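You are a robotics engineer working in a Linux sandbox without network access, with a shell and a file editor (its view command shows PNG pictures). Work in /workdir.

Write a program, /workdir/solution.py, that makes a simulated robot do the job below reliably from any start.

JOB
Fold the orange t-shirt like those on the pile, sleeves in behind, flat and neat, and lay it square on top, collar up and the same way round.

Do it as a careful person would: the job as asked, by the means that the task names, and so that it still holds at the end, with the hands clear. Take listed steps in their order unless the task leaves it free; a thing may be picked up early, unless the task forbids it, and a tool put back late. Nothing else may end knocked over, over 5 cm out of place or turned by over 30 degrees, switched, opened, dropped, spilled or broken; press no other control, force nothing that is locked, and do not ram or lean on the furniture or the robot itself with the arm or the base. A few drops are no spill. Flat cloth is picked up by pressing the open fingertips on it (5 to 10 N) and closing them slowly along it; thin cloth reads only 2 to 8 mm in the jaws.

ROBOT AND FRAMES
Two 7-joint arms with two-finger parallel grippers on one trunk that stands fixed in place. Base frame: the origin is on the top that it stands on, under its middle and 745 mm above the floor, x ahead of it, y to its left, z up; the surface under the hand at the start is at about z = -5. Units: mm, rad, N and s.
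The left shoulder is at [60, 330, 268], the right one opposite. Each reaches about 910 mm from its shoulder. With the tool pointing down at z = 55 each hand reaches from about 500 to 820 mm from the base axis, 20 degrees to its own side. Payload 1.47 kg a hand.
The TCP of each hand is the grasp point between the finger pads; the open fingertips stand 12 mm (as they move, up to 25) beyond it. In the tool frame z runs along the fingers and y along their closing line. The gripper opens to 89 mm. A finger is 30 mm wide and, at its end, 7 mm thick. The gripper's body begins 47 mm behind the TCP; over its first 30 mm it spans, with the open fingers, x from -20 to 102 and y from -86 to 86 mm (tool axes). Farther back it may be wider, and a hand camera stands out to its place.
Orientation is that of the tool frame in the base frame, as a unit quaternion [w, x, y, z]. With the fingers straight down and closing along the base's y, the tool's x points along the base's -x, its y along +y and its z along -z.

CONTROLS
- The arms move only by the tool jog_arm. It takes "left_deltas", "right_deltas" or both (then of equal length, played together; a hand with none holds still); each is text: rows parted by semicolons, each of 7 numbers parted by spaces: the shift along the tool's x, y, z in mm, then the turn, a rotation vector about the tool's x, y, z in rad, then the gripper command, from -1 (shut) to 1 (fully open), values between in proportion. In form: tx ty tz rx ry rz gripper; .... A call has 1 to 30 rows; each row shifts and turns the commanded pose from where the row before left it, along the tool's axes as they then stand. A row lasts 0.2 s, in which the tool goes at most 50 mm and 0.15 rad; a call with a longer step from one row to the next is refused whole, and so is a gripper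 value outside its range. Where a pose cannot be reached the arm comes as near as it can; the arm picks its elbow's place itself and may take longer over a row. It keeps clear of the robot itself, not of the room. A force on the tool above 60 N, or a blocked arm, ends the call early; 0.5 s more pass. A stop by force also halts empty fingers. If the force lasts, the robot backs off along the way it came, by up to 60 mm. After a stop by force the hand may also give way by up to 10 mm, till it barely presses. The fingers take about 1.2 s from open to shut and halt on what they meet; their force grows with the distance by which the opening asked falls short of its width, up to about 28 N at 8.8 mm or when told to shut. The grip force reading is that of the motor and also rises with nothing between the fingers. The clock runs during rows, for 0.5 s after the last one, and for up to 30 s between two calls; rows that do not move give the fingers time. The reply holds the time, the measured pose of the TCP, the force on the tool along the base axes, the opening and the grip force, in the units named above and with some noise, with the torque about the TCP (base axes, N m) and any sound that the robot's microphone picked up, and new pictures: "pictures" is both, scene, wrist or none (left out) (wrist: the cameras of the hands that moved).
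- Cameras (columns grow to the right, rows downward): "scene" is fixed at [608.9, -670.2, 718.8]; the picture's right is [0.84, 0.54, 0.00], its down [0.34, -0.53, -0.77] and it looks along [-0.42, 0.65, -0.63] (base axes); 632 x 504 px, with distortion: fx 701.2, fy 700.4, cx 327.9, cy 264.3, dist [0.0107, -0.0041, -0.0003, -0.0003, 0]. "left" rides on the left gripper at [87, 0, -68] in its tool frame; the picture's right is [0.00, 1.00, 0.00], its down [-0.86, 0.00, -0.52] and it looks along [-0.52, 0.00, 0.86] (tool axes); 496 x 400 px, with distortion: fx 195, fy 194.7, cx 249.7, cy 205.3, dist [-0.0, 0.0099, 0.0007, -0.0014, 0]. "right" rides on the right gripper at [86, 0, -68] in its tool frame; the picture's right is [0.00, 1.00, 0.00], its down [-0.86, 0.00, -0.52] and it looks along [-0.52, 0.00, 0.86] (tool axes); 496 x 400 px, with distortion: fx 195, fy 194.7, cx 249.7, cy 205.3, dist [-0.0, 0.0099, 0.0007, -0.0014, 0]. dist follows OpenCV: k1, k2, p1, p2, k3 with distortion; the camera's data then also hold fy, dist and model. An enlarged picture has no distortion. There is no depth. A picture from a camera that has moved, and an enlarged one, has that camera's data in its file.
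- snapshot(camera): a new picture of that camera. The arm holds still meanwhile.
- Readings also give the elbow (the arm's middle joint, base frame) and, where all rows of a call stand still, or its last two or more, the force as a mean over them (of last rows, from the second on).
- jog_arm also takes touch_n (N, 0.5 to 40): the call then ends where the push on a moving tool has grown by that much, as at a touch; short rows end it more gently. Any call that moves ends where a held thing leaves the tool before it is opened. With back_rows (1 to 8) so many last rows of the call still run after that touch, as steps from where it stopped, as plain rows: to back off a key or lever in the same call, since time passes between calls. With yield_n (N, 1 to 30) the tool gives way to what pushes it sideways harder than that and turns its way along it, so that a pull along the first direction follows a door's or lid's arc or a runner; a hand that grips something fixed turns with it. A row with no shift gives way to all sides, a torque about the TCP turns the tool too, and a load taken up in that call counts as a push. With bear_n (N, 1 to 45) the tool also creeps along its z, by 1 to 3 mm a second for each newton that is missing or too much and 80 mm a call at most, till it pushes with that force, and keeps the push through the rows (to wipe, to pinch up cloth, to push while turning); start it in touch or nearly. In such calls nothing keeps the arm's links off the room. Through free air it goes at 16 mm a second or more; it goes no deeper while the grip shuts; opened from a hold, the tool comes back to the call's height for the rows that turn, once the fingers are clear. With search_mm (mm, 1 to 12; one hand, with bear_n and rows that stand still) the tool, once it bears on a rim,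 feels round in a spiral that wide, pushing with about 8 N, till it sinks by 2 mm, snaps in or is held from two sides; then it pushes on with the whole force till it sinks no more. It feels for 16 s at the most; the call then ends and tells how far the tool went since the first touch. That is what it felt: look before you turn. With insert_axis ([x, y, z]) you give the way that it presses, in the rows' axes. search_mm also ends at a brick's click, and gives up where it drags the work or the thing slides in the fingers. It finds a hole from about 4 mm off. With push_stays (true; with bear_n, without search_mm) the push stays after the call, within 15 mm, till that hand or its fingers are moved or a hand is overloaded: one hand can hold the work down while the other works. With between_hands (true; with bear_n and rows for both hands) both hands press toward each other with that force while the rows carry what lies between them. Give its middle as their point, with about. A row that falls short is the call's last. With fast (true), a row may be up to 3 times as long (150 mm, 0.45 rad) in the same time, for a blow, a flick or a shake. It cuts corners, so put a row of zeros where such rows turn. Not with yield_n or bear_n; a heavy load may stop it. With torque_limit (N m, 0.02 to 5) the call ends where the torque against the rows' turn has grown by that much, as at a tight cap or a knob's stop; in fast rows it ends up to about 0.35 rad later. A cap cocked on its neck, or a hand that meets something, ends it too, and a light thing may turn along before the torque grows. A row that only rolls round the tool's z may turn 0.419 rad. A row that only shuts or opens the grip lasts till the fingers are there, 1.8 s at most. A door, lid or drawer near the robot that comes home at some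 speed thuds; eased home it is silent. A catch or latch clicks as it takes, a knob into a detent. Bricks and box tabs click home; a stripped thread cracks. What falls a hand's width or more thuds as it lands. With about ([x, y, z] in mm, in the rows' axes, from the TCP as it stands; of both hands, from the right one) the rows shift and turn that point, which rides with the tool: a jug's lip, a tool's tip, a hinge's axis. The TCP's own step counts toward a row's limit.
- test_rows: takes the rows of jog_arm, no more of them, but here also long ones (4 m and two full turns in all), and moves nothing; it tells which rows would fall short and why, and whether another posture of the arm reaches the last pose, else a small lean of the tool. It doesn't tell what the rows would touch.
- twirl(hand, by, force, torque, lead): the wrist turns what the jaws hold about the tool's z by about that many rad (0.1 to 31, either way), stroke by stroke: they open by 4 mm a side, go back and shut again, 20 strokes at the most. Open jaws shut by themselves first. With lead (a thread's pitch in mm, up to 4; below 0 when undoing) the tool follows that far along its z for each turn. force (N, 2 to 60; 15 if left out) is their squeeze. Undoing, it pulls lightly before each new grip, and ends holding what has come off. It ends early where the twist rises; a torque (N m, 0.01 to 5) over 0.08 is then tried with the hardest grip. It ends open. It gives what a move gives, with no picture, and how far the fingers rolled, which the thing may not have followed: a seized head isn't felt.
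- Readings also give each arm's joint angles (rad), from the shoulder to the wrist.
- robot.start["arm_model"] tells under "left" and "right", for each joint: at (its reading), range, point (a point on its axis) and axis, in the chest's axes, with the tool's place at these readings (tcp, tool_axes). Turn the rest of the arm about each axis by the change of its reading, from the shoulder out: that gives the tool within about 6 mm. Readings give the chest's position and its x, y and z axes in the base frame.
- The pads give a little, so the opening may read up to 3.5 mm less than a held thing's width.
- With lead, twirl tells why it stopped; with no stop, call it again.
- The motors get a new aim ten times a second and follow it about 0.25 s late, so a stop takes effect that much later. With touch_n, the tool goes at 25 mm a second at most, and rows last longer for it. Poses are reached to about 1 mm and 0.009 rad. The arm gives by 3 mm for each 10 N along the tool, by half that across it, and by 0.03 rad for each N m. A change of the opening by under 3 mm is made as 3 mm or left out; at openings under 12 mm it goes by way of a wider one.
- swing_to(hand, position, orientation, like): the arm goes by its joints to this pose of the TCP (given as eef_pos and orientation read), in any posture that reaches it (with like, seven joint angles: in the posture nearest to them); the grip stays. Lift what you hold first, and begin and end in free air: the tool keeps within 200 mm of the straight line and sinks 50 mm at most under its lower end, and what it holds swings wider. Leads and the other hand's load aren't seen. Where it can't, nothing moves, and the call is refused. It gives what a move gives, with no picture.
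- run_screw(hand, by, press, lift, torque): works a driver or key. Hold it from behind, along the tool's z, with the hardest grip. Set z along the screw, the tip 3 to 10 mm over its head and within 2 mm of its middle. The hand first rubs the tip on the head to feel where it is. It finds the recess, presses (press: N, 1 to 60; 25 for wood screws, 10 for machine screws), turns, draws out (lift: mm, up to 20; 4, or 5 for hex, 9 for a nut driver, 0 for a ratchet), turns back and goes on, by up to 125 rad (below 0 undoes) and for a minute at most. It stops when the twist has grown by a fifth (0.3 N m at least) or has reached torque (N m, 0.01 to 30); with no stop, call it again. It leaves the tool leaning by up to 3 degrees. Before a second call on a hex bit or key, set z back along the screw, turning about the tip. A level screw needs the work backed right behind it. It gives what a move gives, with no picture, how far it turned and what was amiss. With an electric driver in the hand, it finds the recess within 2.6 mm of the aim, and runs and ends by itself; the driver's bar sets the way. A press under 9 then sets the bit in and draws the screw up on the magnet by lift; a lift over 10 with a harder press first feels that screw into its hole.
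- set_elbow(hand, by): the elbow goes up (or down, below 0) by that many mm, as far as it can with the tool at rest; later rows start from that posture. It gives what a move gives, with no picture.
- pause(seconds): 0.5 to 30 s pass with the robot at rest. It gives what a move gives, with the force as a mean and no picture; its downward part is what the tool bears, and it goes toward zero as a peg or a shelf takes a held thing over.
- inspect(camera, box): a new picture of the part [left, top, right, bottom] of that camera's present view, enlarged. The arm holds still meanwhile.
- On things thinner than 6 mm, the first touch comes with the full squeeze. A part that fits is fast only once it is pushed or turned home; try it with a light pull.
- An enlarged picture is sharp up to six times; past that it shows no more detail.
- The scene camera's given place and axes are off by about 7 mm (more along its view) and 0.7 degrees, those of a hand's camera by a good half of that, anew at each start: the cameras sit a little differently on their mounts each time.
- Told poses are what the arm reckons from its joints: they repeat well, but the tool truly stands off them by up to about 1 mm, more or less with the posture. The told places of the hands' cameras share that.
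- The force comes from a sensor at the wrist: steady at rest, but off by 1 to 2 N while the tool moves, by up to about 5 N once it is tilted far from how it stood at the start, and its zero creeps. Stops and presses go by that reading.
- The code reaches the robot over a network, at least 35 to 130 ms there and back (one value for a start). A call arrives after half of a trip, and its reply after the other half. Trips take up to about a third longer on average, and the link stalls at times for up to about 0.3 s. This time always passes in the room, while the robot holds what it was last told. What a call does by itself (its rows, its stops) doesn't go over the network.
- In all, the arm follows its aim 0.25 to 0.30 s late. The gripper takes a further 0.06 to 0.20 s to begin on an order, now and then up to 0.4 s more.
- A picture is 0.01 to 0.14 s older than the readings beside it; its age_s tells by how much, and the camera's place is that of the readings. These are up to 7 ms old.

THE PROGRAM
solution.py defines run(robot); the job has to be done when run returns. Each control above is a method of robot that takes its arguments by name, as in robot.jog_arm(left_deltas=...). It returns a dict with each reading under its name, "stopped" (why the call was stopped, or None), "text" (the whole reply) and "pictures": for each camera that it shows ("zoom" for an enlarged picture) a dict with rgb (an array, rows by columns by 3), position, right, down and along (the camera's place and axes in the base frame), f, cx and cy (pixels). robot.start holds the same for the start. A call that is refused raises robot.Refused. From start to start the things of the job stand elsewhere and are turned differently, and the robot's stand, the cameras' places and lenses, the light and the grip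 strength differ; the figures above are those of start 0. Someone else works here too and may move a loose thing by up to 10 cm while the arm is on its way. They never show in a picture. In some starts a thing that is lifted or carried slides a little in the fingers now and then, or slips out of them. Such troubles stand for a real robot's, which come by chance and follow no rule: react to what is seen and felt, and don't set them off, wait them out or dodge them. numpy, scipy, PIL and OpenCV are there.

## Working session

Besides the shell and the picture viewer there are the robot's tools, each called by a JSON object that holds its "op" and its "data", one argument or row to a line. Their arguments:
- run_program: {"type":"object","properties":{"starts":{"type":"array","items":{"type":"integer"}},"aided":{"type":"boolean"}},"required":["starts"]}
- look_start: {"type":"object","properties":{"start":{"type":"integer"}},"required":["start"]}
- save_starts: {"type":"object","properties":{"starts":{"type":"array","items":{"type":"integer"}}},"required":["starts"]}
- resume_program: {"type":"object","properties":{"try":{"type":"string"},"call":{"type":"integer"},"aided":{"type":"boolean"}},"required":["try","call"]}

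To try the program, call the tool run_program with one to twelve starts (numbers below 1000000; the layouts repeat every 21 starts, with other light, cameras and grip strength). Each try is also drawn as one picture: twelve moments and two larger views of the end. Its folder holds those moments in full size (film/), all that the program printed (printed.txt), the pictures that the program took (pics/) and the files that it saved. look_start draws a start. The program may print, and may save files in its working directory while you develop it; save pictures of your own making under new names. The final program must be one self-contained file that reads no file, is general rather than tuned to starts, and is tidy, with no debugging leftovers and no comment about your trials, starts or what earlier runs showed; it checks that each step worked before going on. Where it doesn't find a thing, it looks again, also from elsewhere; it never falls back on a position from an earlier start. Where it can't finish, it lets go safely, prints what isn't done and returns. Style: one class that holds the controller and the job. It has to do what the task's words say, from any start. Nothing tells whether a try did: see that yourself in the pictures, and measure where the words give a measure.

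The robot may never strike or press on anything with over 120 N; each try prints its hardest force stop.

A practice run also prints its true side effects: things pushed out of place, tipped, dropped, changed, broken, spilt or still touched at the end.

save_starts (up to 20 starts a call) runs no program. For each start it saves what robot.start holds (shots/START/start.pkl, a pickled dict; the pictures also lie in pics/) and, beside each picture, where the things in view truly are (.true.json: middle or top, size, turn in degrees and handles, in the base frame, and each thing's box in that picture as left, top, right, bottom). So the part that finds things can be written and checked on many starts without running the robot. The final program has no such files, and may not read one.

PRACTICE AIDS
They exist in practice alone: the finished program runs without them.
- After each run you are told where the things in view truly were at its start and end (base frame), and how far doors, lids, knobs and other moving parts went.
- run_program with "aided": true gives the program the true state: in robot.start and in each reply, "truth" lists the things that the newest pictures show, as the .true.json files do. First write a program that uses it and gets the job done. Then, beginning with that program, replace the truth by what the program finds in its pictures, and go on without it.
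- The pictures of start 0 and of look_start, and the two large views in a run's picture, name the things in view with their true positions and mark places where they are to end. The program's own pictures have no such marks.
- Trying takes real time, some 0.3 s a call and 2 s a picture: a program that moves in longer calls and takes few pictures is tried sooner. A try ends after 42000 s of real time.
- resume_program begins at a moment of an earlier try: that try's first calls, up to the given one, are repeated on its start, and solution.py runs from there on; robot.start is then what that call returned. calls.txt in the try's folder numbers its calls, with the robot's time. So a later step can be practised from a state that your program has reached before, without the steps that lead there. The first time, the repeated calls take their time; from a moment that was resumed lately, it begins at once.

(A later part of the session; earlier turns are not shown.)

```bash
cd /workdir && cat src/c_arm.py
```

```text
class ShirtFolder:
    """The controller of both arms and the steps of the job. A step that fails raises RuntimeError."""

    def __init__(self, robot):
        self.robot = robot
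        self.reading = robot.start
        self.random = np.random.default_rng(0)
        models = [robot.start["arm_model"][name] for name in NAMES]
        self.model_angles = np.array([model["at"] for model in models])
        self.model_range = np.array([model["range"] for model in models])
        self.model_pivots = unit(np.array([model["axis"] for model in models]))
        self.model_tool = np.array([model["tool_axes"] for model in models]).swapaxes(1, 2)
        self.model_places = np.array([[*model["point"], model["tcp"]] for model in models]) + robot.start["chest position"]
        self.model_places[:, 7] += TIP * self.model_tool[..., 2]
        self.shoulder = self.model_places[:, 1]
        self.lens = [robot.start["pictures"][name] for name in NAMES]
        self.mount, self.white = np.zeros((2, 6)), np.zeros((2, 2))
        self.table_z, self.pile_height = -5.0, 40.0
        self.edges = self.walls = np.zeros((0, 3))
        self.pile = self.pile_half = self.pile_shape = None
        self.shirt = self.frame = self.face_up = None
        self.under_way = {}
        self.state = [self.read_state(hand) for hand in HANDS]

    # ---------------------------------------------------------------- the arms' geometry, for arrays of hands too

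    def azimuth(self, hand, place):
        return heading(place[..., :2] - self.shoulder[hand, :2])

    def tips(self, track):
        return track[..., :3] + self.table_z * UP

    def chain(self, hand, joints):
        """At some joint angles: the places of the joints and fingertips, the joints' axes and the tool's axes."""
        turns = rotations((joints - self.model_angles[hand])[..., None] * self.model_pivots[hand])
        for joint in range(1, 7):
            turns[..., joint, :, :] = turns[..., joint - 1, :, :] @ turns[..., joint, :, :]
        links = dot(turns, np.diff(self.model_places[hand], axis=-2)[..., None, :])
        places = self.shoulder[hand][..., None, :] + np.cumsum(np.insert(links, 0, 0, axis=-2), axis=-2)
        return places, dot(turns, self.model_pivots[hand][..., None, :]), turns[..., 6, :, :] @ self.model_tool[hand]

    def follow(self, hand, joints, tips, axes, free=np.ones((7, 1))):
        """The joint angles one step on toward a pose, by the least motion of the free joints, as the robot picks it."""
        places, pivots, tool = self.chain(hand, joints)
        miss = np.concatenate([(tips - places[..., 7, :]) / 300, np.cross(tool, axes, axis=-2).sum(-1) / 2], -1)
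        effects = np.concatenate([np.cross(pivots, places[..., 7:, :] - places[..., :7, :]) / 300, pivots], -1) * free
        step = (effects @ np.linalg.solve(effects.swapaxes(-1, -2) @ effects + 1e-3 * np.eye(6), miss[..., None]))[..., 0]
        return joints + step / np.maximum(norm(step) / 0.7, 1)[..., None]

    def posture(self, hand, waypoints):
        """The joint angles with which an arm takes up waypoints, its elbow up."""
        joints = np.zeros_like(waypoints[..., :7]) + (0, -0.2, 0, 1.9, 0, 1.3, 0)
        joints[..., 0] = -SIDES[hand] * self.azimuth(hand, waypoints) - waypoints[..., 7]
        joints[..., 2] = waypoints[..., 7]
        joints[..., 6] = SIDES[hand] * (waypoints[..., 3] - self.azimuth(hand, waypoints))
        axes = tool_axes(self.lean(hand, waypoints))
        for _ in range(6):
            joints = self.follow(hand, joints, self.tips(waypoints), axes, np.arange(7)[:, None] != 2)
        return joints

    def lean(self, hand, track):
        """The track with the tool leant toward or away from the shoulder as far as reaching it takes."""
        track, out = track.copy(), toward(self.azimuth(hand, track))
        tips = self.tips(track) - self.shoulder[hand]
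        for _ in range(5):
            angle, outward = norm(track[..., 4:6]), dot(track[..., 4:6], out)
            level = norm(tips[..., :2] - TOOL * np.sinc(angle / np.pi)[..., None] * track[..., 4:6]) - WRIST * np.cos(outward)
            rise = tips[..., 2] + TOOL * np.cos(angle) - WRIST * np.sin(outward)
            nearest, farthest = (np.sqrt(np.maximum(span ** 2 - rise ** 2, 110 ** 2)) for span in (160, 628))
            track[..., 4:6] += np.clip((level - np.clip(level, nearest, farthest)) / TOOL, -0.2, 0.2)[..., None] * out
        return track

    def body(self, hand, joints, opening):
        """The centres of the balls around an arm, and the room that it has to its limits and to fixed things."""
        places, pivots, tool = self.chain(hand, joints)
        balls = HAND_BALLS[:, :3] + np.multiply.outer(opening, HAND_BALLS[:, 4:] * (0, 1, 0))
        joint, link, along, inward, _ = ARM_BALLS.T
        off = (pivots[..., link, :] * along[:, None] + pivots[..., joint, :] * inward[:, None]) * SIDES[hand][..., None, None]
        centres = np.concatenate([places[..., 7:, :] + balls @ tool.swapaxes(-1, -2), places[..., joint, :] - off], -2)
        own, other = self.shoulder[hand][..., None, :], self.shoulder[1 - hand][..., None, :]
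        heights, order = centres[..., 2] - self.table_z, np.arange(len(RADII))
        to_pile = np.hypot(np.maximum(self.to_pile(centres[..., :2]), 0), np.maximum(heights - self.pile_height, 0))
        gaps = [np.where(order > 1, np.minimum(heights, to_pile) + 12, np.inf),
                np.where(order < len(HAND_BALLS), to_rod(centres, own * (1 - UP), own) - 75, np.inf),
                *(to_rod(centres, *ends) - radius for *ends, radius in ((other * (1 - UP), other, 75), *TRUNK)),
                *(wall[2] - centres[..., :2] @ wall[:2] - 20 for wall in self.walls)]
        to_limits = np.minimum(joints - self.model_range[hand, :, 0], self.model_range[hand, :, 1] - joints)
        to_lock = np.hypot(np.sin(joints[..., 1]), np.maximum(np.cos(joints[..., 2]), 0))
        return centres, np.min([(np.min(gaps, 0) - RADII).min(-1), 200 * to_limits.min(-1) - 10, 120 * to_lock - 50], 0)

    def sweep(self, hand, track):
        """What body gives, for an arm that plays a track; a lean for the sake of reach counts as a lack of room."""
        legs = np.abs(np.diff(track, axis=0))
        sizes = np.maximum(norm(legs[..., :3]) / 50, legs[..., 3] / 0.35)
        wanted = subdivide(track, [int(size.max()) + 1 for size in sizes])
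        track = self.lean(hand, wanted)
        joints = [self.posture(hand, wanted[0])]
        for tips, axes in zip(self.tips(track)[1:], tool_axes(track)[1:]):
            joints.append(self.follow(hand, joints[-1], tips, axes))
        centres, room = self.body(hand, np.array(joints), track[..., 6])
        return centres, np.minimum(room, np.minimum(30 + track[..., 2], 65) - 60 * norm((track - wanted)[..., 4:6]))

    def rooms(self, hands, jobs):
        """For many jobs: the least room of each arm, between the arms, and around cloth that both hold."""
        centres, rooms = self.sweep(hands, jobs)
        if hands.shape[1] == 1:
            other = self.shoulder[1 - hands, None]
            return np.c_[rooms.min(0), (to_rod(centres, other, other + 550 * UP) - 68 - RADII).min((0, 3))]
        cloth = self.to_stands(np.linspace(jobs[..., 0, :2], jobs[..., 1, :2], 7)).min((0, 1)) + 25
        return np.c_[rooms.min(0), room_between(centres[:, :, 0], centres[:, :, 1]).min(0), cloth]

    def assign(self, jobs, leeway=1.0):
        """Gives each of several like jobs to the hands that have the most room for it.

        Where room is short it tries other elbow postures and, within a leeway, turns and leans of the tools.
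        Returns a plan for each job: its cost, its least room and each hand's track.
        """
        count, width = len(jobs), jobs[0].shape[1]
        choices = np.tile(mesh(*[HANDS] * (width + 1)).reshape(-1, width + 1), (count, 1))
        hands, family = (choices[:, :1] + np.arange(width)) % 2, np.arange(len(choices)).reshape(count, -1)
        plain = np.repeat(np.stack(jobs, 1), family.shape[1], 1)
        roll = plain[..., 3] - self.azimuth(hands, plain)
        middle = (roll.min(0) + roll.max(0)) / 2
        turn = np.pi * (np.floor(-middle / np.pi) + choices[:, 1:])
        plain[..., 3] += turn
        tracks, changes = plain.copy(), np.zeros((len(choices), width, 5))
        cost, room = np.full((2, len(choices)), np.inf)
        tried, trials = family.ravel(), changes.copy()
        for _ in range(4 + 8 // count):
            varied = plain[:, tried]
            varied[..., 4:6] *= 1 - np.minimum(0.5 * leeway * np.abs(trials[..., 3:4]), 1)
            varied[..., 3:6] += leeway * trials[..., :3] * (0.3, 0.12, 0.12)
            varied[..., 7] = 0.7 * trials[..., 4]
            rooms = self.rooms(hands[tried], varied)
            costs = cramp(rooms).sum(1) + (trials ** 2 @ (9, 6, 6, 8, 0.5) + 0.2 * np.abs(middle + turn)[tried]).sum(1)
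            for trial, which in enumerate(tried):
                if costs[trial] < cost[which]:
                    cost[which], room[which] = costs[trial], rooms[trial].min()
                    tracks[:, which], changes[which] = varied[:, trial], trials[trial]
            leaders = np.take_along_axis(family, np.argsort(cost[family])[:, :2], 1)
            tried = leaders[cost[leaders[:, 0]] > 2].ravel()
            if not tried.size:
                break
            tried = np.repeat(tried, max(2, 40 // len(tried)))
            steps = self.random.normal(0, 0.8, changes[tried].shape) * (self.random.random(changes[tried].shape) < 0.35)
            trials = np.clip(changes[tried] + steps, -1.8, 1.8)
        return [(cost[best], room[best], dict(zip(hands[best].tolist(), tracks[:, best].swapaxes(0, 1))))
                for best in leaders[:, 0]]

    def stops(self, hand, goal):
        """Waypoints for a hand's swings: where it stands, its goal, places over these, and places where it may wait."""
        state, roll = self.state[hand], np.clip(goal[3] - self.azimuth(hand, goal), -1.6, 1.6)
        eased = way(state, state[2], state[3], elbow=np.clip(state[7], -1, 1))
        return np.array([state, goal, raised(goal, 260), raised(eased, 200), raised(eased, 420)]
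                        + [way(self.shoulder[hand, :2] + 215 * toward(angle), 560, angle + roll)
                           for angle in SIDES[hand] * np.linspace(-1.2, 1.8, 7)])

    # ---------------------------------------------------------------- moving

    def read(self, hand, name):
        return np.array(self.reading[f"{NAMES[hand]}_{name}"], float)

    def read_pose(self, hand):
        return self.read(hand, "eef_pos"), Rotation.from_quat(np.roll(self.read(hand, "orientation"), -1)).as_matrix()

    def read_state(self, hand):
        """The waypoint at which the hand stands, its yaw unwound as the last joint is."""
        position, axes = self.read_pose(hand)
        tilt = unit(axes[:2, 2]) * np.arccos(np.clip(-axes[2, 2], -1, 1))
        yaw = heading(Rotation.from_rotvec([-tilt[1], tilt[0], 0]).apply(axes[:, 0]))
        tip, opening, joints = position + TIP * axes[:, 2], self.read(hand, "opening"), self.read(hand, "joint angles")
        yaw = wrap(yaw, self.azimuth(hand, tip) + SIDES[hand] * joints[6])
        return way(tip, tip[2] - self.table_z, yaw, tilt, opening if opening > 18 else 0, joints[2])

    def rows(self, tracks, step, turn):
        """Cuts tracks into rows of equal duration: the TCP's place, its axes and the opening at each."""
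        parts = 10
        dense = {hand: self.lean(hand, subdivide(np.array([self.state[hand], *track]), parts))
                 for hand, track in tracks.items()}
        cost = 1e-6
        for path in dense.values():
            turns = Rotation.from_matrix(tool_axes(path))
            cost = np.maximum(cost, norm(np.diff(path[:, :3], axis=0)) / step)
            cost = np.maximum(cost, (turns[:-1].inv() * turns[1:]).magnitude() / turn)
        clock = np.r_[0, np.cumsum(cost)]
        legs = [np.linspace(a, b, int(np.ceil(b - a)) + 1)[1:] for a, b in zip(clock[::parts], clock[parts::parts])]
        rows = {}
        for hand, path in dense.items():
            path = np.stack([np.interp(np.concatenate(legs), clock, column) for column in path.T], -1)
            axes = tool_axes(path)
            openings = np.repeat([waypoint[6] for waypoint in tracks[hand]], [len(leg) for leg in legs])
            rows[hand] = list(zip(self.tips(path) - TIP * axes[:, :, 2], axes, openings))
        return rows

    def deltas(self, hand, rows):
        """Rows as the text that jog_arm takes."""
        position, axes = self.read_pose(hand)
        lines = []
        for next_position, next_axes, opening in rows:
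            values = [*(next_position - position) @ axes, *Rotation.from_matrix(axes.T @ next_axes).as_rotvec(),
                      min(opening / 44.5 - 1, 1)]
            lines.append(" ".join(f"{value:.4f}" for value in values))
            position, axes = next_position, next_axes
        return ";".join(lines)

    def command(self, control, **arguments):
        """Calls a control that moves the robot, and notes where the hands then stand."""
        try:
            self.reading = control(**arguments)
        except self.robot.Refused as refusal:
            raise RuntimeError(str(refusal)) from refusal
        self.state = [self.read_state(hand) for hand in HANDS]
        if self.reading["stopped"]:
            raise RuntimeError(self.reading["stopped"])

    def move(self, tracks, step=42.0, turn=0.125, **options):
        """Plays the hands' tracks together from where they stand."""
        rows = self.rows(tracks, step, turn)
        for first in range(0, len(next(iter(rows.values()))), 30):
            part = {hand: listed[first:first + 30] for hand, listed in rows.items()}
            self.command(self.robot.jog_arm, **options,
                         **{NAMES[hand] + "_deltas": self.deltas(hand, part[hand]) for hand in part})
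            if "bear_n" not in options and any(norm(self.read_pose(hand)[0] - part[hand][-1][0]) > 15 for hand in part):
                raise RuntimeError("a move fell short")

    def swing(self, hand, waypoint):
        """Swings an empty hand to a waypoint. Tells whether the robot took the order."""
        axes = tool_axes(self.lean(hand, waypoint))
        try:
            self.command(self.robot.swing_to, hand=NAMES[hand], position=(self.tips(waypoint) - TIP * axes[:, 2]).tolist(),
                         orientation=np.roll(Rotation.from_matrix(axes).as_quat(), 1).tolist(),
                         like=self.posture(hand, waypoint).tolist())
        except RuntimeError as trouble:
            if not isinstance(trouble.__cause__, self.robot.Refused):
                raise
            return False
        return True

    def swing_rooms(self, hand, postures):
        """The room along an arm's swing from each of its postures to each, with the other arm in each of its own."""
        centres, room = self.body(hand, np.linspace(postures[hand][:, None], postures[hand][None], 14), self.state[hand][6])
        waiting, _ = self.body(1 - hand, postures[1 - hand], self.state[1 - hand][6])
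        tips = centres[..., :2, :].mean(-2)
        room = np.min([room, tips[..., 2] - self.table_z - 80, 200 - to_rod(tips, tips[0], tips[-1] + 1)], axis=0)
        return np.minimum(room[..., None], room_between(centres[..., None, :, :], waiting))

    def approach(self, tracks):
        """Swings the empty hands in turn to the starts of their tracks; a hand without one gets out of the way."""
        goals = [tracks[hand][0] if hand in tracks else state for hand, state in enumerate(self.state)]
        self.settle([opened(raised(state, HOVER), min(state[6], goal[6])) for state, goal in zip(self.state, goals)])
        stops = [self.stops(hand, goals[hand]) for hand in HANDS]
        postures = [np.vstack([self.read(hand, "joint angles"), self.posture(hand, stops[hand][1:])]) for hand in HANDS]
        count = len(stops[0])
        start, end, other = np.indices((count,) * 3)
        costs, final = np.full((count ** 2 + 1,) * 2, np.inf), []
        for hand, (stride, other_stride) in enumerate(((count, 1), (1, count))):
            room, turn = self.swing_rooms(hand, postures), np.abs(postures[hand][:, None] - postures[hand]).max(-1)
            free = room.min(0) > min(room[0, 0, 0, 0] - 5, -10)
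            costs[start * stride + other * other_stride, end * stride + other * other_stride] = np.where(
                free, 3 + turn[..., None] + cramp(room - 10).mean(0) + cramp(room).max(0), np.inf)
            if hand in tracks:
                final.append(np.where(turn[1] < 0.03, 1, np.inf))
            else:
                waiting, _ = self.body(hand, postures[hand], self.state[hand][6])
                between = room_between(self.sweep(1 - hand, tracks[1 - hand])[0][:, None], waiting).min(0)
                final.append(np.where((stops[hand][:, 2] > 400) & (between > 0), 5 * cramp(between / 3), np.inf))
        costs[:-1, -1] = np.add.outer(*final).ravel()
        here = 0
        while (onward := dijkstra(costs.T, indices=count ** 2, return_predecessors=True)[1][here]) != count ** 2:
            if onward < 0:
                raise RuntimeError("there is no free way for the arms")
            hand = int(onward // count == here // count)
            if self.swing(hand, stops[hand][divmod(onward, count)[hand]]):
                here = onward
            else:
                costs[here, onward] = np.inf
        self.settle([opened(state, goal[6]) for state, goal in zip(self.state, goals)])

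    def settle(self, waypoints):
        """Moves each hand to a waypoint close by, unless it is there."""
        tracks = {hand: [waypoints[hand]] for hand in HANDS if norm(waypoints[hand] - self.state[hand]) > 4}
        if tracks:
            self.move(tracks)

    def touch(self, place, start, end):
        """The height at which shut fingertips, going down between two heights, touch something."""
        jobs = [np.array([[way(place, height, yaw)] for height in (start + 50, start, max(end, 0))]) for yaw in (0, QUARTER)]
        tracks = min(self.assign(jobs, 0), key=lambda plan: plan[0])[2]
        (hand, track), = tracks.items()
        self.approach(tracks)
        self.move({hand: track[1:2]})
        try:
            self.move({hand: [way(place, end, track[0, 3])]}, step=3, touch_n=3)
        except RuntimeError:
            height = self.state[hand][2]
            self.move({hand: track[:1]})
            return height
        raise RuntimeError("the fingers felt nothing where a surface should be")
```

```bash
cd /workdir && cat src/d_see.py
```

```text
    # ---------------------------------------------------------------- seeing

    def tint(self, shots, places, height):
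        """How much warmer and greener than the table the shots, as (hand, picture), show places on average."""
        points = at_height(places, self.table_z + height)
        seen = np.array([tints(picture, camera_of(picture, self.mount[hand]), points) - self.white[hand]
                         for hand, picture in shots])
        return np.nansum(seen, 0) / np.maximum(np.isfinite(seen).sum(0), 1)

    def warmth(self, shots, centre, half, height):
        """A map from above: its cells' places, and how warm in colour the things on the table are there."""
        places = centre + mesh(*[np.linspace(-half, half, 500)] * 2)
        return places, self.tint(shots, places, height)[..., 0] * (self.on_table(places) > 5)

    def on_table(self, places):
        return np.min(self.edges[:, 2] - places @ self.edges[:, :2].T, axis=-1, initial=1e3)

    def to_pile(self, places):
        if self.pile is None:
            return np.full(places.shape[:-1], np.inf)
        return outside_box(to_frame(self.pile, places), self.pile_half + 8)

    def to_stands(self, places):
        return np.min([norm(places) - 58, *(norm(places - at[:2]) - 68 for at in self.shoulder)], axis=0)

    def clearance(self, places):
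        """How far places lie from the table's edges, the robot's stands and the pile."""
        return np.min([self.on_table(places), self.to_stands(places), self.to_pile(places)], axis=0)

    def survey(self):
        """Turns both hands high over the table to see all of it, and the walls. Returns the shots."""
        shots = []
        if self.reading is self.robot.start:
            shots += enumerate(self.lens)
        else:
            inward = self.random.uniform(0.1, 0.4)
            self.approach({hand: way(at[:2] + (300, -inward * at[1]), 450, -2.4, opening=89)[None]
                           for hand, at in enumerate(self.shoulder)})
        starts = list(self.state)
        for share in (0.8, 0.4, 0, -0.4):
            self.move({hand: [way(start, 450, share * np.copysign(np.pi, start[3]), opening=89)] * 2
                       for hand, start in enumerate(starts)}, pictures="wrist")
            shots += [(hand, self.reading["pictures"][NAMES[hand]]) for hand in HANDS]
        return shots

    def find_pile(self, shots):
        """Finds the pile's rough place. Returns its outline."""
        places, warmth = self.warmth(shots, np.array([200, 0]), 900, self.pile_height)
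        outline = outline_of(places, warmth < -0.33)
        if outline is None:
            raise RuntimeError("no pile of folded shirts is in sight")
        self.pile, self.pile_half = fit_box(outline, 0)
        return outline

    def read_room(self, shots):
        """Finds the cameras' colour casts, the pile's rough place, the table's edges and the walls."""
        ahead = at_height(mesh(np.arange(150, 450, 10.0), np.arange(-300, 300, 10.0)), self.table_z)
        for hand in HANDS:
            seen = [tints(picture, camera_of(picture), ahead) for taker, picture in shots if taker == hand]
            self.white[hand] = np.nanmedian(seen, axis=(0, 1, 2))
        pile = self.find_pile(shots)
        self.find_table(shots, np.vstack([pile + 15 * unit(pile - self.pile[:2])]
                                         + [shoulder[:2] + box((30, 30)) for shoulder in self.shoulder]))
        walls = []
        for side, edge in enumerate(self.edges):
            span = np.linspace(-self.edges[side - 1, 2], self.edges[side - 3, 2], 40)
            beyond = turned(mesh(edge[2] + np.arange(40, 140, 10), span), heading(edge))
            tint = self.tint(shots, beyond, 0)
            if np.mean(tint[..., 1] - tint[..., 0] / 2 > 0.07) > max(0.15, 3 * np.mean(tint[..., 0] > 0.2)):
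                walls.append(edge + [0, 0, 15])
        self.walls = np.reshape(walls, (-1, 3))

    def find_table(self, shots, inner):
        """Fits the table's edges, and with them how each camera sits on its mount, to the edges in the shots."""
        edges = [edges_of(picture) for _, picture in shots]

        def landed(mounts, which=0):
            return np.vstack([land(camera_of(picture, mounts[hand]), rays[which], self.table_z)
                              for (hand, picture), rays in zip(shots, edges)])

        def misses(guess):
            points = landed(guess[5:].reshape(2, 6))
            return (dot(points, toward(guess[0] + sides * QUARTER)) - guess[1 + sides]) / far

        told = np.zeros((2, 6))
        normals = heading(landed(told, 1) - landed(told)) - QUARTER
        eyes = np.repeat([picture["position"] for _, picture in shots], [len(rays[0]) for rays in edges], axis=0)
        far = np.maximum(norm(at_height(landed(told), self.table_z) - eyes) / 500, 1) ** 1.5
        guess = np.r_[rectangle_around(landed(told), normals, inner), told.ravel()]
        sides = np.round((normals - guess[0]) / QUARTER).astype(int) % 4
        kept = (np.abs(misses(guess)) < 18) & (np.abs(wrap(normals - guess[0], 0, QUARTER)) < 0.12)
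        doubt = np.r_[0.1, [30] * 4, [3] * 12]
        fit = least_squares(lambda trial: np.r_[0.6 * np.arcsinh(misses(trial)[kept] / 2), (trial - guess) / doubt],
                            guess, max_nfev=12).x
        self.edges = np.c_[toward(fit[0] + QUARTER * np.arange(4)), fit[1:5]]
        self.mount = fit[5:].reshape(2, 6)

    def viewpoint(self, places):
        """The hand and the waypoint from which its camera sees some places best from above."""
        centre = (places.min(0) + places.max(0)) / 2
        shifts = np.arange(-240, 241, 60)
        grid = mesh(shifts, shifts, (330, 400, 470), np.arange(-4, 5) * np.pi / 6, (0, 0.15, 0.3)).reshape(-1, 5)
        ways = opened(np.c_[grid[:, :4], grid[:, 4:] * toward(grid[:, 3]), np.zeros((len(grid), 2))], 89)
        axes = tool_axes(ways)
        ways[:, :2] += centre - (axes @ CAMERA)[:, :2]
        rays = (at_height(places, 0.0) - (ways[:, :3] + axes @ CAMERA)[:, None]) @ axes @ CAMERA_AXES.T
        sight = np.minimum(in_view(pixels_of(self.lens[0], rays)).min(1), 10) - 0.06 * norm(grid[:, :2])
        ways, sight = ways[np.argsort(-sight)[:900]], -np.sort(-sight)[:900]
        found = []
        for hand in HANDS:
            merit = (sight - cramp(self.sweep(hand, ways[None])[1][0] - 15) - 400 * norm(self.lean(hand, ways) - ways)
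                     - 1.5 * np.abs(ways[:, 3] - self.state[hand][3]) + 0.01 * ways[:, 2]
                     - 0.01 * norm(ways[:, :2] - self.shoulder[hand, :2]))
            found.append((merit.max(), hand, ways[merit.argmax()]))
        return max(found)[1:]

    def look(self, places, height=4.0, margin=50.0):
        """Takes an enlarged picture of some places from above and returns it as a map of warmth."""
        centre = (places.min(0) + places.max(0)) / 2
        places = places[np.argmax(places @ toward(np.arange(16) * np.pi / 8).T, axis=0)]
        hand, waypoint = self.viewpoint(places)
        self.approach({hand: waypoint[None]})
        position, axes = self.read_pose(hand)
        around = at_height(places + margin * unit(places - centre), self.table_z)
        pixels = pixels_of(self.lens[hand], ((around - position) @ axes - CAMERA - TIP * UP) @ CAMERA_AXES.T)
        part = np.clip([pixels.min(0), pixels.max(0)], 0, (495, 325)).astype(int).ravel().tolist()
        picture = self.robot.inspect(camera=NAMES[hand], box=part)["pictures"]["zoom"]
        return self.warmth([(hand, picture)], centre, np.abs(around[:, :2] - centre).max() + 30, height)
```

```bash
cd /workdir && cat src/e_job.py src/z_dev.py; cat dev/exp.py; cat dev/build.sh
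```

```text
    def see_shirt(self, places, height=4.0):
        """Looks where the shirt should be, and on until all of it shows. Returns the last map."""
        for _ in range(4):
            cells, warmth = self.look(places, height)
            outline = outline_of(cells, warmth > 0.45)
            if outline is None:
                outline = self.find_shirt(self.survey())
            elif depth_in(cv2.convexHull(places.astype(np.float32)), outline[::5]).min() > -35:
                break
            places = outline + 20 * unit(outline - centroid(outline))
        else:
            raise RuntimeError("the orange shirt does not come into full view")
        inside = depth_in(outline[::4], cells[::4, ::4].reshape(-1, 2)) > 6
        self.shirt = outline
        self.face_up = np.mean(warmth[::4, ::4].ravel()[inside] < 0.2) * area(outline) > 300
        return cells, warmth

    def find_shirt(self, shots):
        places, warmth = self.warmth(shots, np.array([200, 0]), 900, 10)
        outline = outline_of(places, warmth > 0.4)
        if outline is None:
            raise RuntimeError("no orange shirt is in sight")
        return outline

    def see_pile(self):
        """Measures the pile's top shirt; its frame heads toward the collar."""
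        for _ in range(4):
            places, warmth = self.look(to_base(self.pile, box(self.pile_half + 25)), self.pile_height - 10)
            outline = outline_of(places, warmth < -0.3)
            if outline is None:
                self.find_pile(self.survey())
                continue
            pile, half = fit_box(outline, 0)
            shifted = norm(pile[:2] - self.pile[:2])
            pile, half = fit_box(outline, pile[2] + QUARTER * np.argmax(half))
            points = to_frame(pile, outline)
            ends = points[np.abs(points[:, 1]) < 0.7 * half[1], 0]
            neckline_ahead = np.ptp(ends[ends > 0]) > np.ptp(ends[ends < 0])
            self.pile, self.pile_half = pile + (0, 0, 0 if neckline_ahead else np.pi), half + 3
            self.pile_shape = to_frame(self.pile, outline)
            if shifted < 30:
                return
        raise RuntimeError("the pile does not come into full view")

    # ---------------------------------------------------------------- planning

    def site_costs(self, frames, footprint, pairs, wanted):
        """What frames cost by their heading, by how a footprint lies in them, and roughly by the hands' reach."""
        middle, frames = centroid(footprint), frames[:, None]
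        cost = (5 * np.abs(wrap(frames[..., 2] - wanted)) + 0.02 * norm(to_base(frames, middle) - (380, 0)))[:, 0]
        cost += cramp(self.clearance(to_base(frames, pairs[0]))).sum(1)
        for share, weight in ((1, 0.2), (0.85, 0.3), (0.5, 1.2)):
            ring = along_outline(middle + share * (footprint - middle), 45)
            cost += weight * cramp(self.clearance(to_base(frames, ring)) / 2 + 12).sum(1)
        for pair in pairs:
            spots = to_base(frames, pair)
            reaches = norm(spots - self.shoulder[:, None, None, :2])
            left, right = cramp(np.minimum((reaches - 170) / 2, (820 - reaches) / 4))
            to_walls = np.min(self.walls[:, 2] - spots @ self.walls[:, :2].T, axis=2, initial=1e3)
            cost += np.minimum(left + right[:, ::-1], right + left[:, ::-1])[:, 0] / 2
            cost += cramp(np.minimum(to_walls - 60, norm(spots) - 85)).sum(1) / 2
        return cost

    def site(self, footprint, pairs, tests, wanted, known=()):
        """The cost and the frame of the place where a footprint lies freely and the arms have room for their jobs.

        The footprint and the pairs of places that the hands must reach together are given in that frame, which
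        should head as wanted. Each test tells what one of the jobs costs in each of several frames.
        """
        frames = mesh(np.arange(0, 700, 30.0), np.arange(-540, 541, 30.0), np.arange(32) * np.pi / 16).reshape(-1, 3)
        found = [(np.inf, None)]
        for count, spacing in ((30, 90), (90, 60), (40, 25), (40, 18), (30, 12), (30, 8), (30, 5)):
            if spacing < 50:
                leaders = np.repeat([frame for _, frame in found[:spacing // 3]], 30, axis=0)
                frames = leaders + self.random.normal(0, spacing, leaders.shape) * (1.3, 1.3, 0.006)
            rough, spots = self.site_costs(frames, footprint, pairs, wanted), to_base(frames[:, None], np.vstack(pairs))
            batch, known, best = list(known), (), found[0][0]
            rough[rough > best - 5] = np.inf
            if spacing < 50:
                rough += self.random.uniform(0, 60, len(rough))
            while len(batch) < count and np.isfinite(rough).any():
                batch.append(frames[rough.argmin()])
                rough[norm(spots - spots[rough.argmin()]).max(1) < spacing] = np.inf
            frames, batch = frames[rough < 400], np.reshape(batch, (-1, 3))
            cost = self.site_costs(batch, footprint, pairs, wanted)
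            for test in tests:
                if len(batch):
                    cost += test(batch)
                    cost, batch = cost[cost < best + 120], batch[cost < best + 120]
            found = sorted([*found, *zip(cost, batch)], key=lambda option: option[0])
        return found[0]

    def shape(self, folds):
        """The outline that the shirt should have after so many folds, in the frame of its hem."""
        half = self.pile_half[1] - 2
        if folds == 3:
            return along_outline(box((LENGTH / 4, half)) + (LENGTH / 4 - 12, 0), 4)
        outline = along_outline(SHIRT, 4)
        for side in (1, -1)[:folds]:
            outline = along_outline(outline[side * outline[:, 1] < half], 4)
        return outline

    def next_fold(self, folds, outline):
        """The job that makes the next fold in a shirt of some outline, in the frame of its hem, and its leeway."""
        if folds == 2:
            return fold_down(outline), 0.6
        return fold_side(outline, (1, -1)[folds] * (self.pile_half[1] - 4)), 1.0

    def trial(self, job, leeway):
        """The test for a site that plans a job, which is given as a function of the frame."""
        return lambda frames: [plan[0] for plan in self.assign([job(frame) for frame in frames], leeway)]

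    def folding_site(self, arrival, known=()):
        """The cost and the frame of the best place to fold the shirt; arrival gives the job that lays it in a frame."""
        folds = [self.next_fold(count, self.shape(count)) for count in range(3)]
        tests = [self.trial(arrival, 1.0), *(self.trial(partial(placed, track=job), leeway) for job, leeway in folds),
                 lambda frames: [plan[0] for plan in self.tows(frames, self.shape(3), 4)]]
        pairs = [CORNERS, CORNERS + (LENGTH + 50, 0), np.array([HEM, SLEEVE]), np.array([HEM, SLEEVE]) * (1, -1)]
        return self.site(SHIRT, pairs, tests, self.pile[2] + np.pi, known)

    def staging_site(self, footprint, pair, arrival, onward):
        """The cost and the frame of the best place to lay the shirt face up, to be turned over onto the onward site."""
        tests = [arrival, self.trial(lambda frame: hang_by_hem(frame, to_base(frame, CORNERS), onward, True), 0.7)]
        return self.site(footprint, [CORNERS, pair], tests, onward[2] + np.pi)

    def tow_routes(self, packet, half, side, turn):
        """Ways to tow the folded shirt onto the pile by one side: the cost, its frames, and how far it has climbed."""
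        share = np.linspace(0, 1, 11)[:, None]
        out, tail = side * QUARTER, np.array([(along, -side * half[1]) for along in (-half[0], 0, half[0])])
        bends = [np.zeros(2)] + [length * toward(angle) for length in (120, 260) for angle in (0, 1.2, -1.2, 2.2, -2.2)]
        pull, push, run_up = (np.array(choices)[:, None] for choices in zip(*itertools.product(bends, bends, ([0], [70]))))
        first, goal = to_base(packet, tail[1]), to_base(self.pile, tail[1] - (0, 6 * side))
        last = goal - run_up * toward(self.pile[2] + out)
        path = ((1 - share) ** 3 * first + 3 * share * (1 - share) ** 2 * (first + turned(pull, packet[2] + out))
                + 3 * share ** 2 * (1 - share) * (last - turned(push, self.pile[2] + out)) + share ** 3 * last)
        angles = packet[2] + turn * np.r_[share[:, 0], 1]
        frames = np.insert(np.insert(path, len(share), goal, axis=1) - turned(tail[1], angles), 2, angles, axis=2)
        tails = to_base(frames[:, :, None], tail)
        steps = turned(np.diff(tails, axis=1), -(angles[1:, None] + angles[:-1, None]) / 2 - out)
        to_pile = self.to_pile(tails).min(2)
        cover = to_base(frames[:, 1:, None], along_outline(box((half[0], 70)) + tail[1] + (0, 70 * side), 50))
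        room = np.minimum(self.to_stands(cover).min((1, 2)) - 15, self.on_table(tails[:, 1:]).min((1, 2)) + 15)
        pushed, skidded = np.maximum(-steps[..., 0], 0).sum((1, 2)), np.abs(steps[..., 1]).mean(2)
        cost = (2 * np.maximum(-room, 0) + 0.5 * pushed + 0.02 * np.abs(steps).sum((1, 2, 3))
                + dot(skidded, 0.05 + 0.6 * (to_pile[:, 1:] < 30)) + abs(turn) * (5 + 40 * np.mean(to_pile < 30, 1)))
        return zip(cost, frames, np.clip(1 - to_pile / 70, 0, 1))

    def tows(self, hems, outline, variety):
        """For each of several frames, the best plan to tow a folded shirt of some outline from there onto the pile."""
        middle, half = fit_box(outline, np.pi)
        points, step_up = to_frame(middle, outline), way((0, 0), self.pile_height + 2, 0)
        waist, costs, jobs = points[np.abs(points[:, 0] - 10) < 15, 1], [], []
        for hem, side in itertools.product(hems, (1, -1)):
            packet = np.r_[to_base(hem, middle[:2]), hem[2] + middle[2]]
            grip, lift = scoop(side, (side * waist).max()), hoist(side, (side * waist).max())
            rise, least = np.vstack([grip, lift[:-1]]), wrap(self.pile[2] - packet[2])
            routes = sorted([*self.tow_routes(packet, half, side, least),
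                             *self.tow_routes(packet, half, side, least - np.copysign(2 * np.pi, least))],
                            key=lambda route: route[0])
            for rank in range(variety):
                cost, frames, climbed = routes[rank + 200 * rank ** 3 // variety ** 3]
                costs.append(cost)
                jobs.append(np.vstack([placed(packet, rise) + self.on_pile(packet[:2]) * step_up,
                                       [placed(frame, lift[-1]) for frame in frames] + np.outer(climbed, step_up),
                                       placed(np.r_[to_base(self.pile, (0, 7 * side)), frames[-1, 2]], rise[::-1]) + step_up]))
        plans = self.assign([job[:, None] for job in jobs], 0)
        totals = np.add(costs, [plan[0] for plan in plans])
        return [(totals[best], *plans[best][1:])
                for best in totals.reshape(len(hems), -1).argmin(1) + 2 * variety * np.arange(len(hems))]

    # ---------------------------------------------------------------- handling cloth

    def on_pile(self, place):
        return self.to_pile(place) < -10

    def reach_for(self, plan):
        """Brings the hands over the places where a plan begins. Returns their tracks."""
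        _, room, tracks = plan
        if room < -8:
            raise RuntimeError("the arms have no room for the next step")
        self.approach(tracks)
        self.under_way = tracks
        return tracks

    def take_hold(self, job, leeway):
        """Pinches the cloth where a job begins. Returns the rest of each hand's track."""
        job[:3, :, 2] += self.pile_height * self.on_pile(job[0, :, :2])
        tracks = self.reach_for(self.assign([job], leeway)[0])
        empty = list(tracks)
        for wider in (0, 12, 26):
            spots = {hand: tracks[hand][1] + way((0, 0), 0, 0, opening=wider) for hand in empty}
            self.move({hand: [raised(spot, spot[2] + 25), spot] for hand, spot in spots.items()}, step=30)
            self.move({hand: [spot] * 4 + [opened(spot, 0)] for hand, spot in spots.items()}, bear_n=7)
            empty = [hand for hand in tracks if not self.holds(hand)]
            if not empty:
                return {hand: track[2:] for hand, track in tracks.items()}
            self.move({hand: [opened(self.state[hand], 26)] for hand in empty})
        raise RuntimeError("the fingers did not catch the cloth")

    def holds(self, hand):
        return 1.4 < self.read(hand, "opening") < 18

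    def let_go(self):
        """Lays what the hands hold back by the way that they came, opens them and lifts them clear."""
        def try_move(tracks):
            try:
                self.move(tracks)
            except RuntimeError as trouble:
                print(f"While letting go: {trouble}.")

        if any(self.holds(hand) for hand in self.under_way):
            ways = {hand: subdivide(track[2:], 4) for hand, track in self.under_way.items()}
            nearest = np.argmin(sum(norm(ways[hand][:, :3] - self.state[hand][:3]) for hand in ways))
            try_move({hand: opened(ways[hand][max(nearest - 1, 0)::-1], self.state[hand][6]) for hand in ways})
        self.under_way = {}
        try_move({hand: [opened(state, max(state[6], 40))] for hand, state in enumerate(self.state)})
        try_move({hand: [raised(state, HOVER + self.pile_height)] for hand, state in enumerate(self.state)})

    def attempt(self, step, *arguments):
        """Runs a step, and lets go safely if it fails. Tells whether it went through."""
        try:
            step(*arguments)
            return True
        except RuntimeError as trouble:
            print(f"Trouble in {step.__name__}: {trouble}.")
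            self.let_go()
            return False

    # ---------------------------------------------------------------- the job

    def get_ready(self):
        """Finds the table, the pile and the shirt, and feels the heights of the first two."""
        shots = self.survey()
        self.read_room(shots)
        self.shirt = self.find_shirt(shots)
        places = mesh(np.arange(200, 600, 25.0), np.arange(-400, 401, 25.0)).reshape(-1, 2)
        free = np.minimum(self.clearance(places), -depth_in(self.shirt, places))
        level = self.touch(places[np.argmax(np.minimum(free, 130) - 0.1 * norm(places - (400, 0)))], 60, -25)
        self.table_z += level
        self.state = [self.read_state(hand) for hand in HANDS]
        self.read_room(shots)
        self.pile_height = self.touch(self.pile[:2], 90, 10)
        self.see_pile()

    def lies_as(self, folds):
        """Whether the shirt, as last seen, lies as it should after so many folds. If so, its frame is kept."""
        shape = self.shape(folds)
        body = shape[np.abs(shape[:, 1]) < HEM[1] + 3]
        guess = self.frame + np.r_[centroid(self.shirt) - to_base(self.frame, centroid(shape)), 0]
        frame = fit_points(body, self.shirt, guess)
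        missing = -depth_in(self.shirt, to_base(frame, body)).min()
        surplus = -depth_in(shape, to_frame(frame, self.shirt[::2])).min()
        if missing > 32 or surplus > 25 or self.face_up != (folds == 3):
            return False
        self.frame = frame
        return True

    def trail_out(self, site):
        """Draws the heap out by its most jutting tip. Returns its two ends, the one that was held first."""
        middle = centroid(self.shirt)
        tip = self.shirt[np.argmax(norm(self.shirt - middle))]
        inward = heading(middle - tip)
        spot, ends = tip + 12 * toward(inward), np.array([(440, 0), (10, 0)])
        tests = [self.trial(lambda frame: hang_by_ends(to_base(frame, ends), site), 2.0),
                 self.trial(partial(trail, spot, inward), 2.5)]
        footprint = np.array([(-20, 0), (40, 100), (300, 70), (480, 0), (300, -70), (40, -100)])
        _, lane = self.site(footprint, [ends], tests, site[2] + QUARTER)
        self.move(self.take_hold(trail(spot, inward, lane), 2.5))
        self.see_shirt(to_base(lane, box((250, 140)) + (230, 0)))
        held = outermost(self.shirt, toward(lane[2]))
        return [held, self.shirt[np.argmax(norm(self.shirt - held))]]

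    def free_hem(self, onward):
        """Hangs the shirt by two tips, and by others in turn, till they are the sleeves and the hem falls free."""
        tips, footprint = np.array([(320, 205), (320, -205)]), np.array([(0, 180), (290, 180), (290, -180), (0, -180)])
        arrival = self.trial(lambda frame: hang_by_ends(to_base(frame, tips), frame), 2.0)
        _, site = self.staging_site(footprint, tips, arrival, onward)
        self.frame, ends = site, self.trail_out(site)
        for exchanged in (1, 0, 1, 0):
            spots = np.array([end + 10 * unit(self.shirt[norm(self.shirt - end) < 40].mean(0) - end) for end in ends])
            self.move(self.take_hold(hang_by_ends(spots, site), 2.5))
            self.see_shirt(to_base(site, [(-10, 200), (360, 260), (360, -260), (-10, -200)]))
            if find_hem(self.shirt, site[2]):
                self.face_up = True
                return
            ends = [outermost(self.shirt, toward(site[2] + 1.1 * side)) for side in (1, -1)]
            ends[exchanged] = outermost(self.shirt, -toward(site[2]))
        raise RuntimeError("the hem does not come free")

    def turn_over(self, hem, onward, onward_cost):
        """Lifts the shirt by its hem, shakes the sleeves down and lays it out: face down if it can, else face up."""
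        cost, flip = np.inf, True
        if self.face_up:
            cost, site = self.folding_site(partial(hang_by_hem, *hem, flip=True), [onward])
        if cost > onward_cost + 50:
            arrival = self.trial(partial(hang_by_hem, *hem, flip=not self.face_up), 1.0)
            detour, stage = self.staging_site(SHIRT, CORNERS + (LENGTH + 50, 0), arrival, onward)
            if cost > onward_cost + detour + 20:
                site, flip = stage, not self.face_up
        tracks = self.take_hold(hang_by_hem(*hem, site, flip), 1.0)
        self.frame = site
        self.move({hand: track[:-7] for hand, track in tracks.items()})
        self.move({hand: [track[-8] - way((0, 0), 70, 0), track[-8]] * 3 for hand, track in tracks.items()},
                  step=130, turn=0.38, fast=True)
        self.move({hand: track[-7:] for hand, track in tracks.items()})
        self.see_shirt(to_base(site, SHIRT))

    def spread(self):
        """Brings the shirt to lie flat on its face."""
        cost, onward = self.folding_site(lay_by_hem)
        self.see_shirt(self.shirt, 8)
        failures = 0
        for _ in range(8):
            hem = self.frame is not None and failures < 2 and find_hem(self.shirt, self.frame[2])
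            if self.attempt(self.turn_over, hem, onward, cost) if hem else self.attempt(self.free_hem, onward):
                failures = 0
                if hem and self.lies_as(0):
                    return
            else:
                failures += 1
                self.see_shirt(self.shirt, 8)
        raise RuntimeError("the shirt does not come to lie flat on its face")

    def fold_once(self, folds):
        job, leeway = self.next_fold(folds, to_frame(self.frame, self.shirt))
        self.move(self.take_hold(placed(self.frame, job), leeway), step=35)

    def fold(self):
        """Folds both sides in, and then the collar half over the hem half."""
        folds = 0
        for _ in range(6):
            self.attempt(self.fold_once, folds)
            self.see_shirt(to_base(self.frame, self.shape(folds + 1)), (8, 8, 14)[folds])
            if self.lies_as(folds + 1):
                folds += 1
            elif not self.lies_as(folds):
                break
            if folds == 3:
                return
        raise RuntimeError("a fold did not come out neatly")

    def lay_on_pile(self):
        (hand, track), = self.reach_for(self.tows([self.frame], to_frame(self.frame, self.shirt), 50)[0]).items()
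        shut = np.argmin(track[:, 6]) + 1
        self.move({hand: track[1:shut]})
        if not self.holds(hand):
            raise RuntimeError("the fingers did not catch the folded shirt")
        try:
            self.move({hand: track[shut:]}, step=32)
        finally:
            self.frame[2] += self.state[hand][3] - track[0, 3]

    def stack(self):
        """Lays the folded shirt on the pile, and shifts it there till it lies square."""
        self.see_pile()
        for _ in range(4):
            self.attempt(self.lay_on_pile)
            cells, warmth = self.see_shirt(to_base(self.pile, box(self.pile_half + 10)), self.pile_height + 8)
            rim = outline_of(cells, (warmth > 0.45) | (warmth < -0.3))
            bare = to_frame(self.pile, rim[depth_in(self.shirt, rim) < -8])
            if not self.on_pile(centroid(self.shirt)):
                self.see_shirt(self.shirt, 14)
            elif len(bare) > 30:
                back = fit_points(bare, self.pile_shape, np.zeros(3))
                self.pile = np.r_[to_base(self.pile, to_frame(back, np.zeros(2))), self.pile[2] - back[2]]
            if not self.lies_as(3):
                raise RuntimeError("the folded shirt came undone")
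            points = to_frame(self.pile, self.shirt)
            overhang = np.r_[points.max(0) - self.pile_half, -points.min(0) - self.pile_half]
            if -18 < overhang.min() and overhang.max() < 15:
                return
        raise RuntimeError("the folded shirt does not come to lie square on the pile")

    def fold_and_stack(self):
        self.spread()
        self.fold()
        self.stack()

    def do_job(self):
        if not any(self.attempt(self.get_ready) for _ in range(3)):
            print("Not done: the shirt and the pile could not both be found, so nothing is folded.")
        elif not any(self.attempt(self.fold_and_stack) for _ in range(ROUNDS)):
            print("Not done: the orange shirt does not lie neatly folded on the pile.")
        else:
            print("Done: the orange shirt lies folded on the pile.")


import pickle, os, sys, time, glob, traceback, json
class Tap:
    """counts and logs calls"""
    def __init__(s, robot):
        s.r = robot; s.start = robot.start; s.Refused = robot.Refused; s.n = 0; s.last = robot.start; s.t0 = time.time()
        s.out = open("log.txt", "w")
    def log(s, m): print(f"#{s.n} [{time.time()-s.t0:.0f}s t={s.last.get('t')}] {m}", file=s.out, flush=True)
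    def __getattr__(s, name):
        def call(**kw):
            who = "<".join(f.name for f in traceback.extract_stack()[-2:-9:-1] if f.name not in ("command", "logged", "attempt"))[:40]
            s.n += 1
            try: r = getattr(s.r, name)(**kw)
            except s.Refused as e: s.log(f"REFUSED {name} {e}"); raise
            s.last = r
            if "left_joint angles" in r:
                f = lambda v: " ".join(f"{x:.0f}" for x in v)
                sh = [x[x.find("("):] for x in r["text"].split("\n") if "out of reach" in x]
                s.log(f"  {who} {'STOP '+r['stopped'] if r['stopped'] else ''} " + " | ".join(f"{f(r[h+'_eef_pos'])} o={r[h+'_opening']} F={f(r[h+'_contact_force'])} q={' '.join(f'{x:.1f}' for x in r[h+'_joint angles'])}" for h in NAMES) + (f" SHORT {sh}" if sh else ""))
            return r
        return call
def tstr(r):
    for t in r.get("truth", []):
        if t["name"].startswith("orange"):
            return f"own={np.array(t['own_corners']).astype(int).tolist()} neck={np.array(t['neck']).astype(int).tolist()} open={t['lies_open']} top={t['top_z']}"
class Dev(ShirtFolder):
    k = 0
    def look(s, places, height=4.0, *a, **kw):
        out = super().look(places, height, *a, **kw); r = s.robot.last
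        name = next(f.name for f in traceback.extract_stack()[-2::-1] if f.name not in ("see_shirt", "look"))
        s.k += 1; hand = min(HANDS, key=lambda h: norm(s.read_pose(h)[0] - r["pictures"]["zoom"]["position"]))
        pickle.dump(dict(pic=r["pictures"]["zoom"], truth=r.get("truth"), hand=hand, places=places, height=height, n=s.robot.n, t=r.get("t"),
                         state={k: v for k, v in s.__dict__.items() if k not in ("robot", "lens")}), open(f"{s.k:02d}_{name}.pkl", "wb"))
        s.robot.log(f"LOOK {s.k:02d}_{name} z={s.table_z:.1f} {tstr(r)}")
        return out
    def reach_for(s, plan):
        s.robot.log(f"HOLD room={plan[1]:.0f} cost={plan[0]:.0f} " + " ".join(f"{h}:{np.round(v[0,:2]).tolist()} yaw={v[0,3]:.1f} tilt={norm(v[0,4:6]):.2f},{norm(v[-1,4:6]):.2f} j3={v[0,7]:.1f}" for h, v in plan[2].items()))
        return super().reach_for(plan)
    def site(s, *a):
        t0 = time.time(); out = super().site(*a); s.lastsite = out[1]
        s.robot.log(f"SITE {sys._getframe(1).f_code.co_name} cost={out[0]:.0f} {out[1].round(2)} {time.time()-t0:.0f}s"); return out
    def swing(s, hand, w):
        t = s.robot.last.get("t"); ok = super().swing(hand, w); d = np.abs(s.read(hand, "joint angles") - s.posture(hand, w)).max()
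        if ok and d > 0.1: s.robot.log(f"POSTURE off by {d:.2f} wanted {s.posture(hand, w).round(1)}")
        return ok
    def command(s, control, **kw):
        try: super().command(control, **kw)
        finally:
            B = [s.body(h, s.read(h, "joint angles"), s.state[h][6]) for h in HANDS]; r = [B[0][1], B[1][1], room_between(B[0][0], B[1][0])]
            if min(r) < 0: s.robot.log(f"TIGHT {np.round(r)}")
    def lies_as(s, folds):
        shape = s.shape(folds); ok = super().lies_as(folds); body = shape[np.abs(shape[:, 1]) < HEM[1] + 3]
        frame = fit_points(body, s.shirt, s.frame + np.r_[centroid(s.shirt) - to_base(s.frame, centroid(shape)), 0])
        s.robot.log(f"LIES {folds} {ok} miss={-depth_in(s.shirt, to_base(frame, body)).min():.0f} sur={-depth_in(shape, to_frame(frame, s.shirt)).min():.0f} up={s.face_up} {frame.round(2)}")
        return ok
    def attempt(s, step, *a):
        def logged(*a):
            try: step(*a)
            except RuntimeError as e: s.robot.log(f"TROUBLE {step.__name__}: {e}"); raise
        logged.__name__ = step.__name__
        if time.time() - s.robot.t0 > LIMIT: raise TimeoutError("dev limit")
        return super().attempt(logged, *a)
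LIMIT = 4200
def run(robot):
    tap = Tap(robot); n = int(os.getcwd().split("start")[-1])
    try:
        if robot.start["t"] == 0: s = Exp(tap); s.vary(n); s.do_job()
        else:
            d = pickle.load(open(glob.glob(f"/workdir/runs/{RESUME[n]}*.pkl")[0], "rb"))
            s = Exp.__new__(Exp); s.__dict__.update(d["state"]); s.robot = tap; tap.n = d["n"]
            s.lens = [pickle.load(open("/workdir/shots/0/start.pkl", "rb"))["pictures"][h] for h in NAMES]
            s.resumed(n)
    except Exception as e:
        tap.log("FAILED " + traceback.format_exc()); print("failed:", repr(e)[:150])
RESUME = {156: "045_start156/07", 157: "045_start157/07", 153: "045_start153/07", 151: "045_start151/07", 165: "045_start165/07"}
ROUNDS = 1
RUN = int(os.getcwd().split("/")[-1][:3]) if "runs" in os.getcwd() else int(os.environ.get("RUN", 0))
P = dict(arch=50, tilt=.4, splay=.18, inset=17, opening=50, end=20, step=35, spread=2)
PLAN = {58: dict(arch=(60, 70, 110, 135, 90)), 59: dict(arch=(80, 100, 100, 100, 80)), 60: dict(arch=(55, 60, 70, 130, 95))}
P.update(PLAN.get(RUN, {}))
def fold_down(outline):
    chest, tracks = outline[np.abs(outline[:, 0] - 360) < 20, 1], []
    for across, side in ((chest.max() - P["inset"], 1), (chest.min() + P["inset"], -1)):
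        spot = np.array([outline[np.abs(outline[:, 1] - across) < 3, 0].max() - 12, across]); y = across + side * P["spread"]
        arch = [way((x, y), z, QUARTER, (t * P["tilt"], 0)) for x, z, t in [(spot[0] + (P["end"] - spot[0]) * u, z, min(1, 2 * u)) for u, z in zip((.02, .13, .3, .5, .7, .9, 1), (35, *P["arch"], 22))]]
        tracks.append(np.array(pinch(spot, QUARTER, P["opening"]) + arch + release(arch[-1], (-22, 0), 24)) + way((0, 0), 0, 0, (0, -side * P["splay"])))
    return np.stack(tracks, 1)
class Exp(Dev):
    def vary(s, n): pass
    def resumed(s, n):
        s.see_shirt(to_base(s.frame, s.shape(2)), 8); s.lies_as(2)
        s.folded()
    def folded(s):
        s.fold_once(2); s.see_shirt(to_base(s.frame, s.shape(3)), 14); s.lies_as(3)
#!/bin/bash
cd /workdir; cat src/[a-y]_*.py src/z_dev.py dev/exp.py > solution.py; python3 -m py_compile solution.py; rm -rf __pycache__
```

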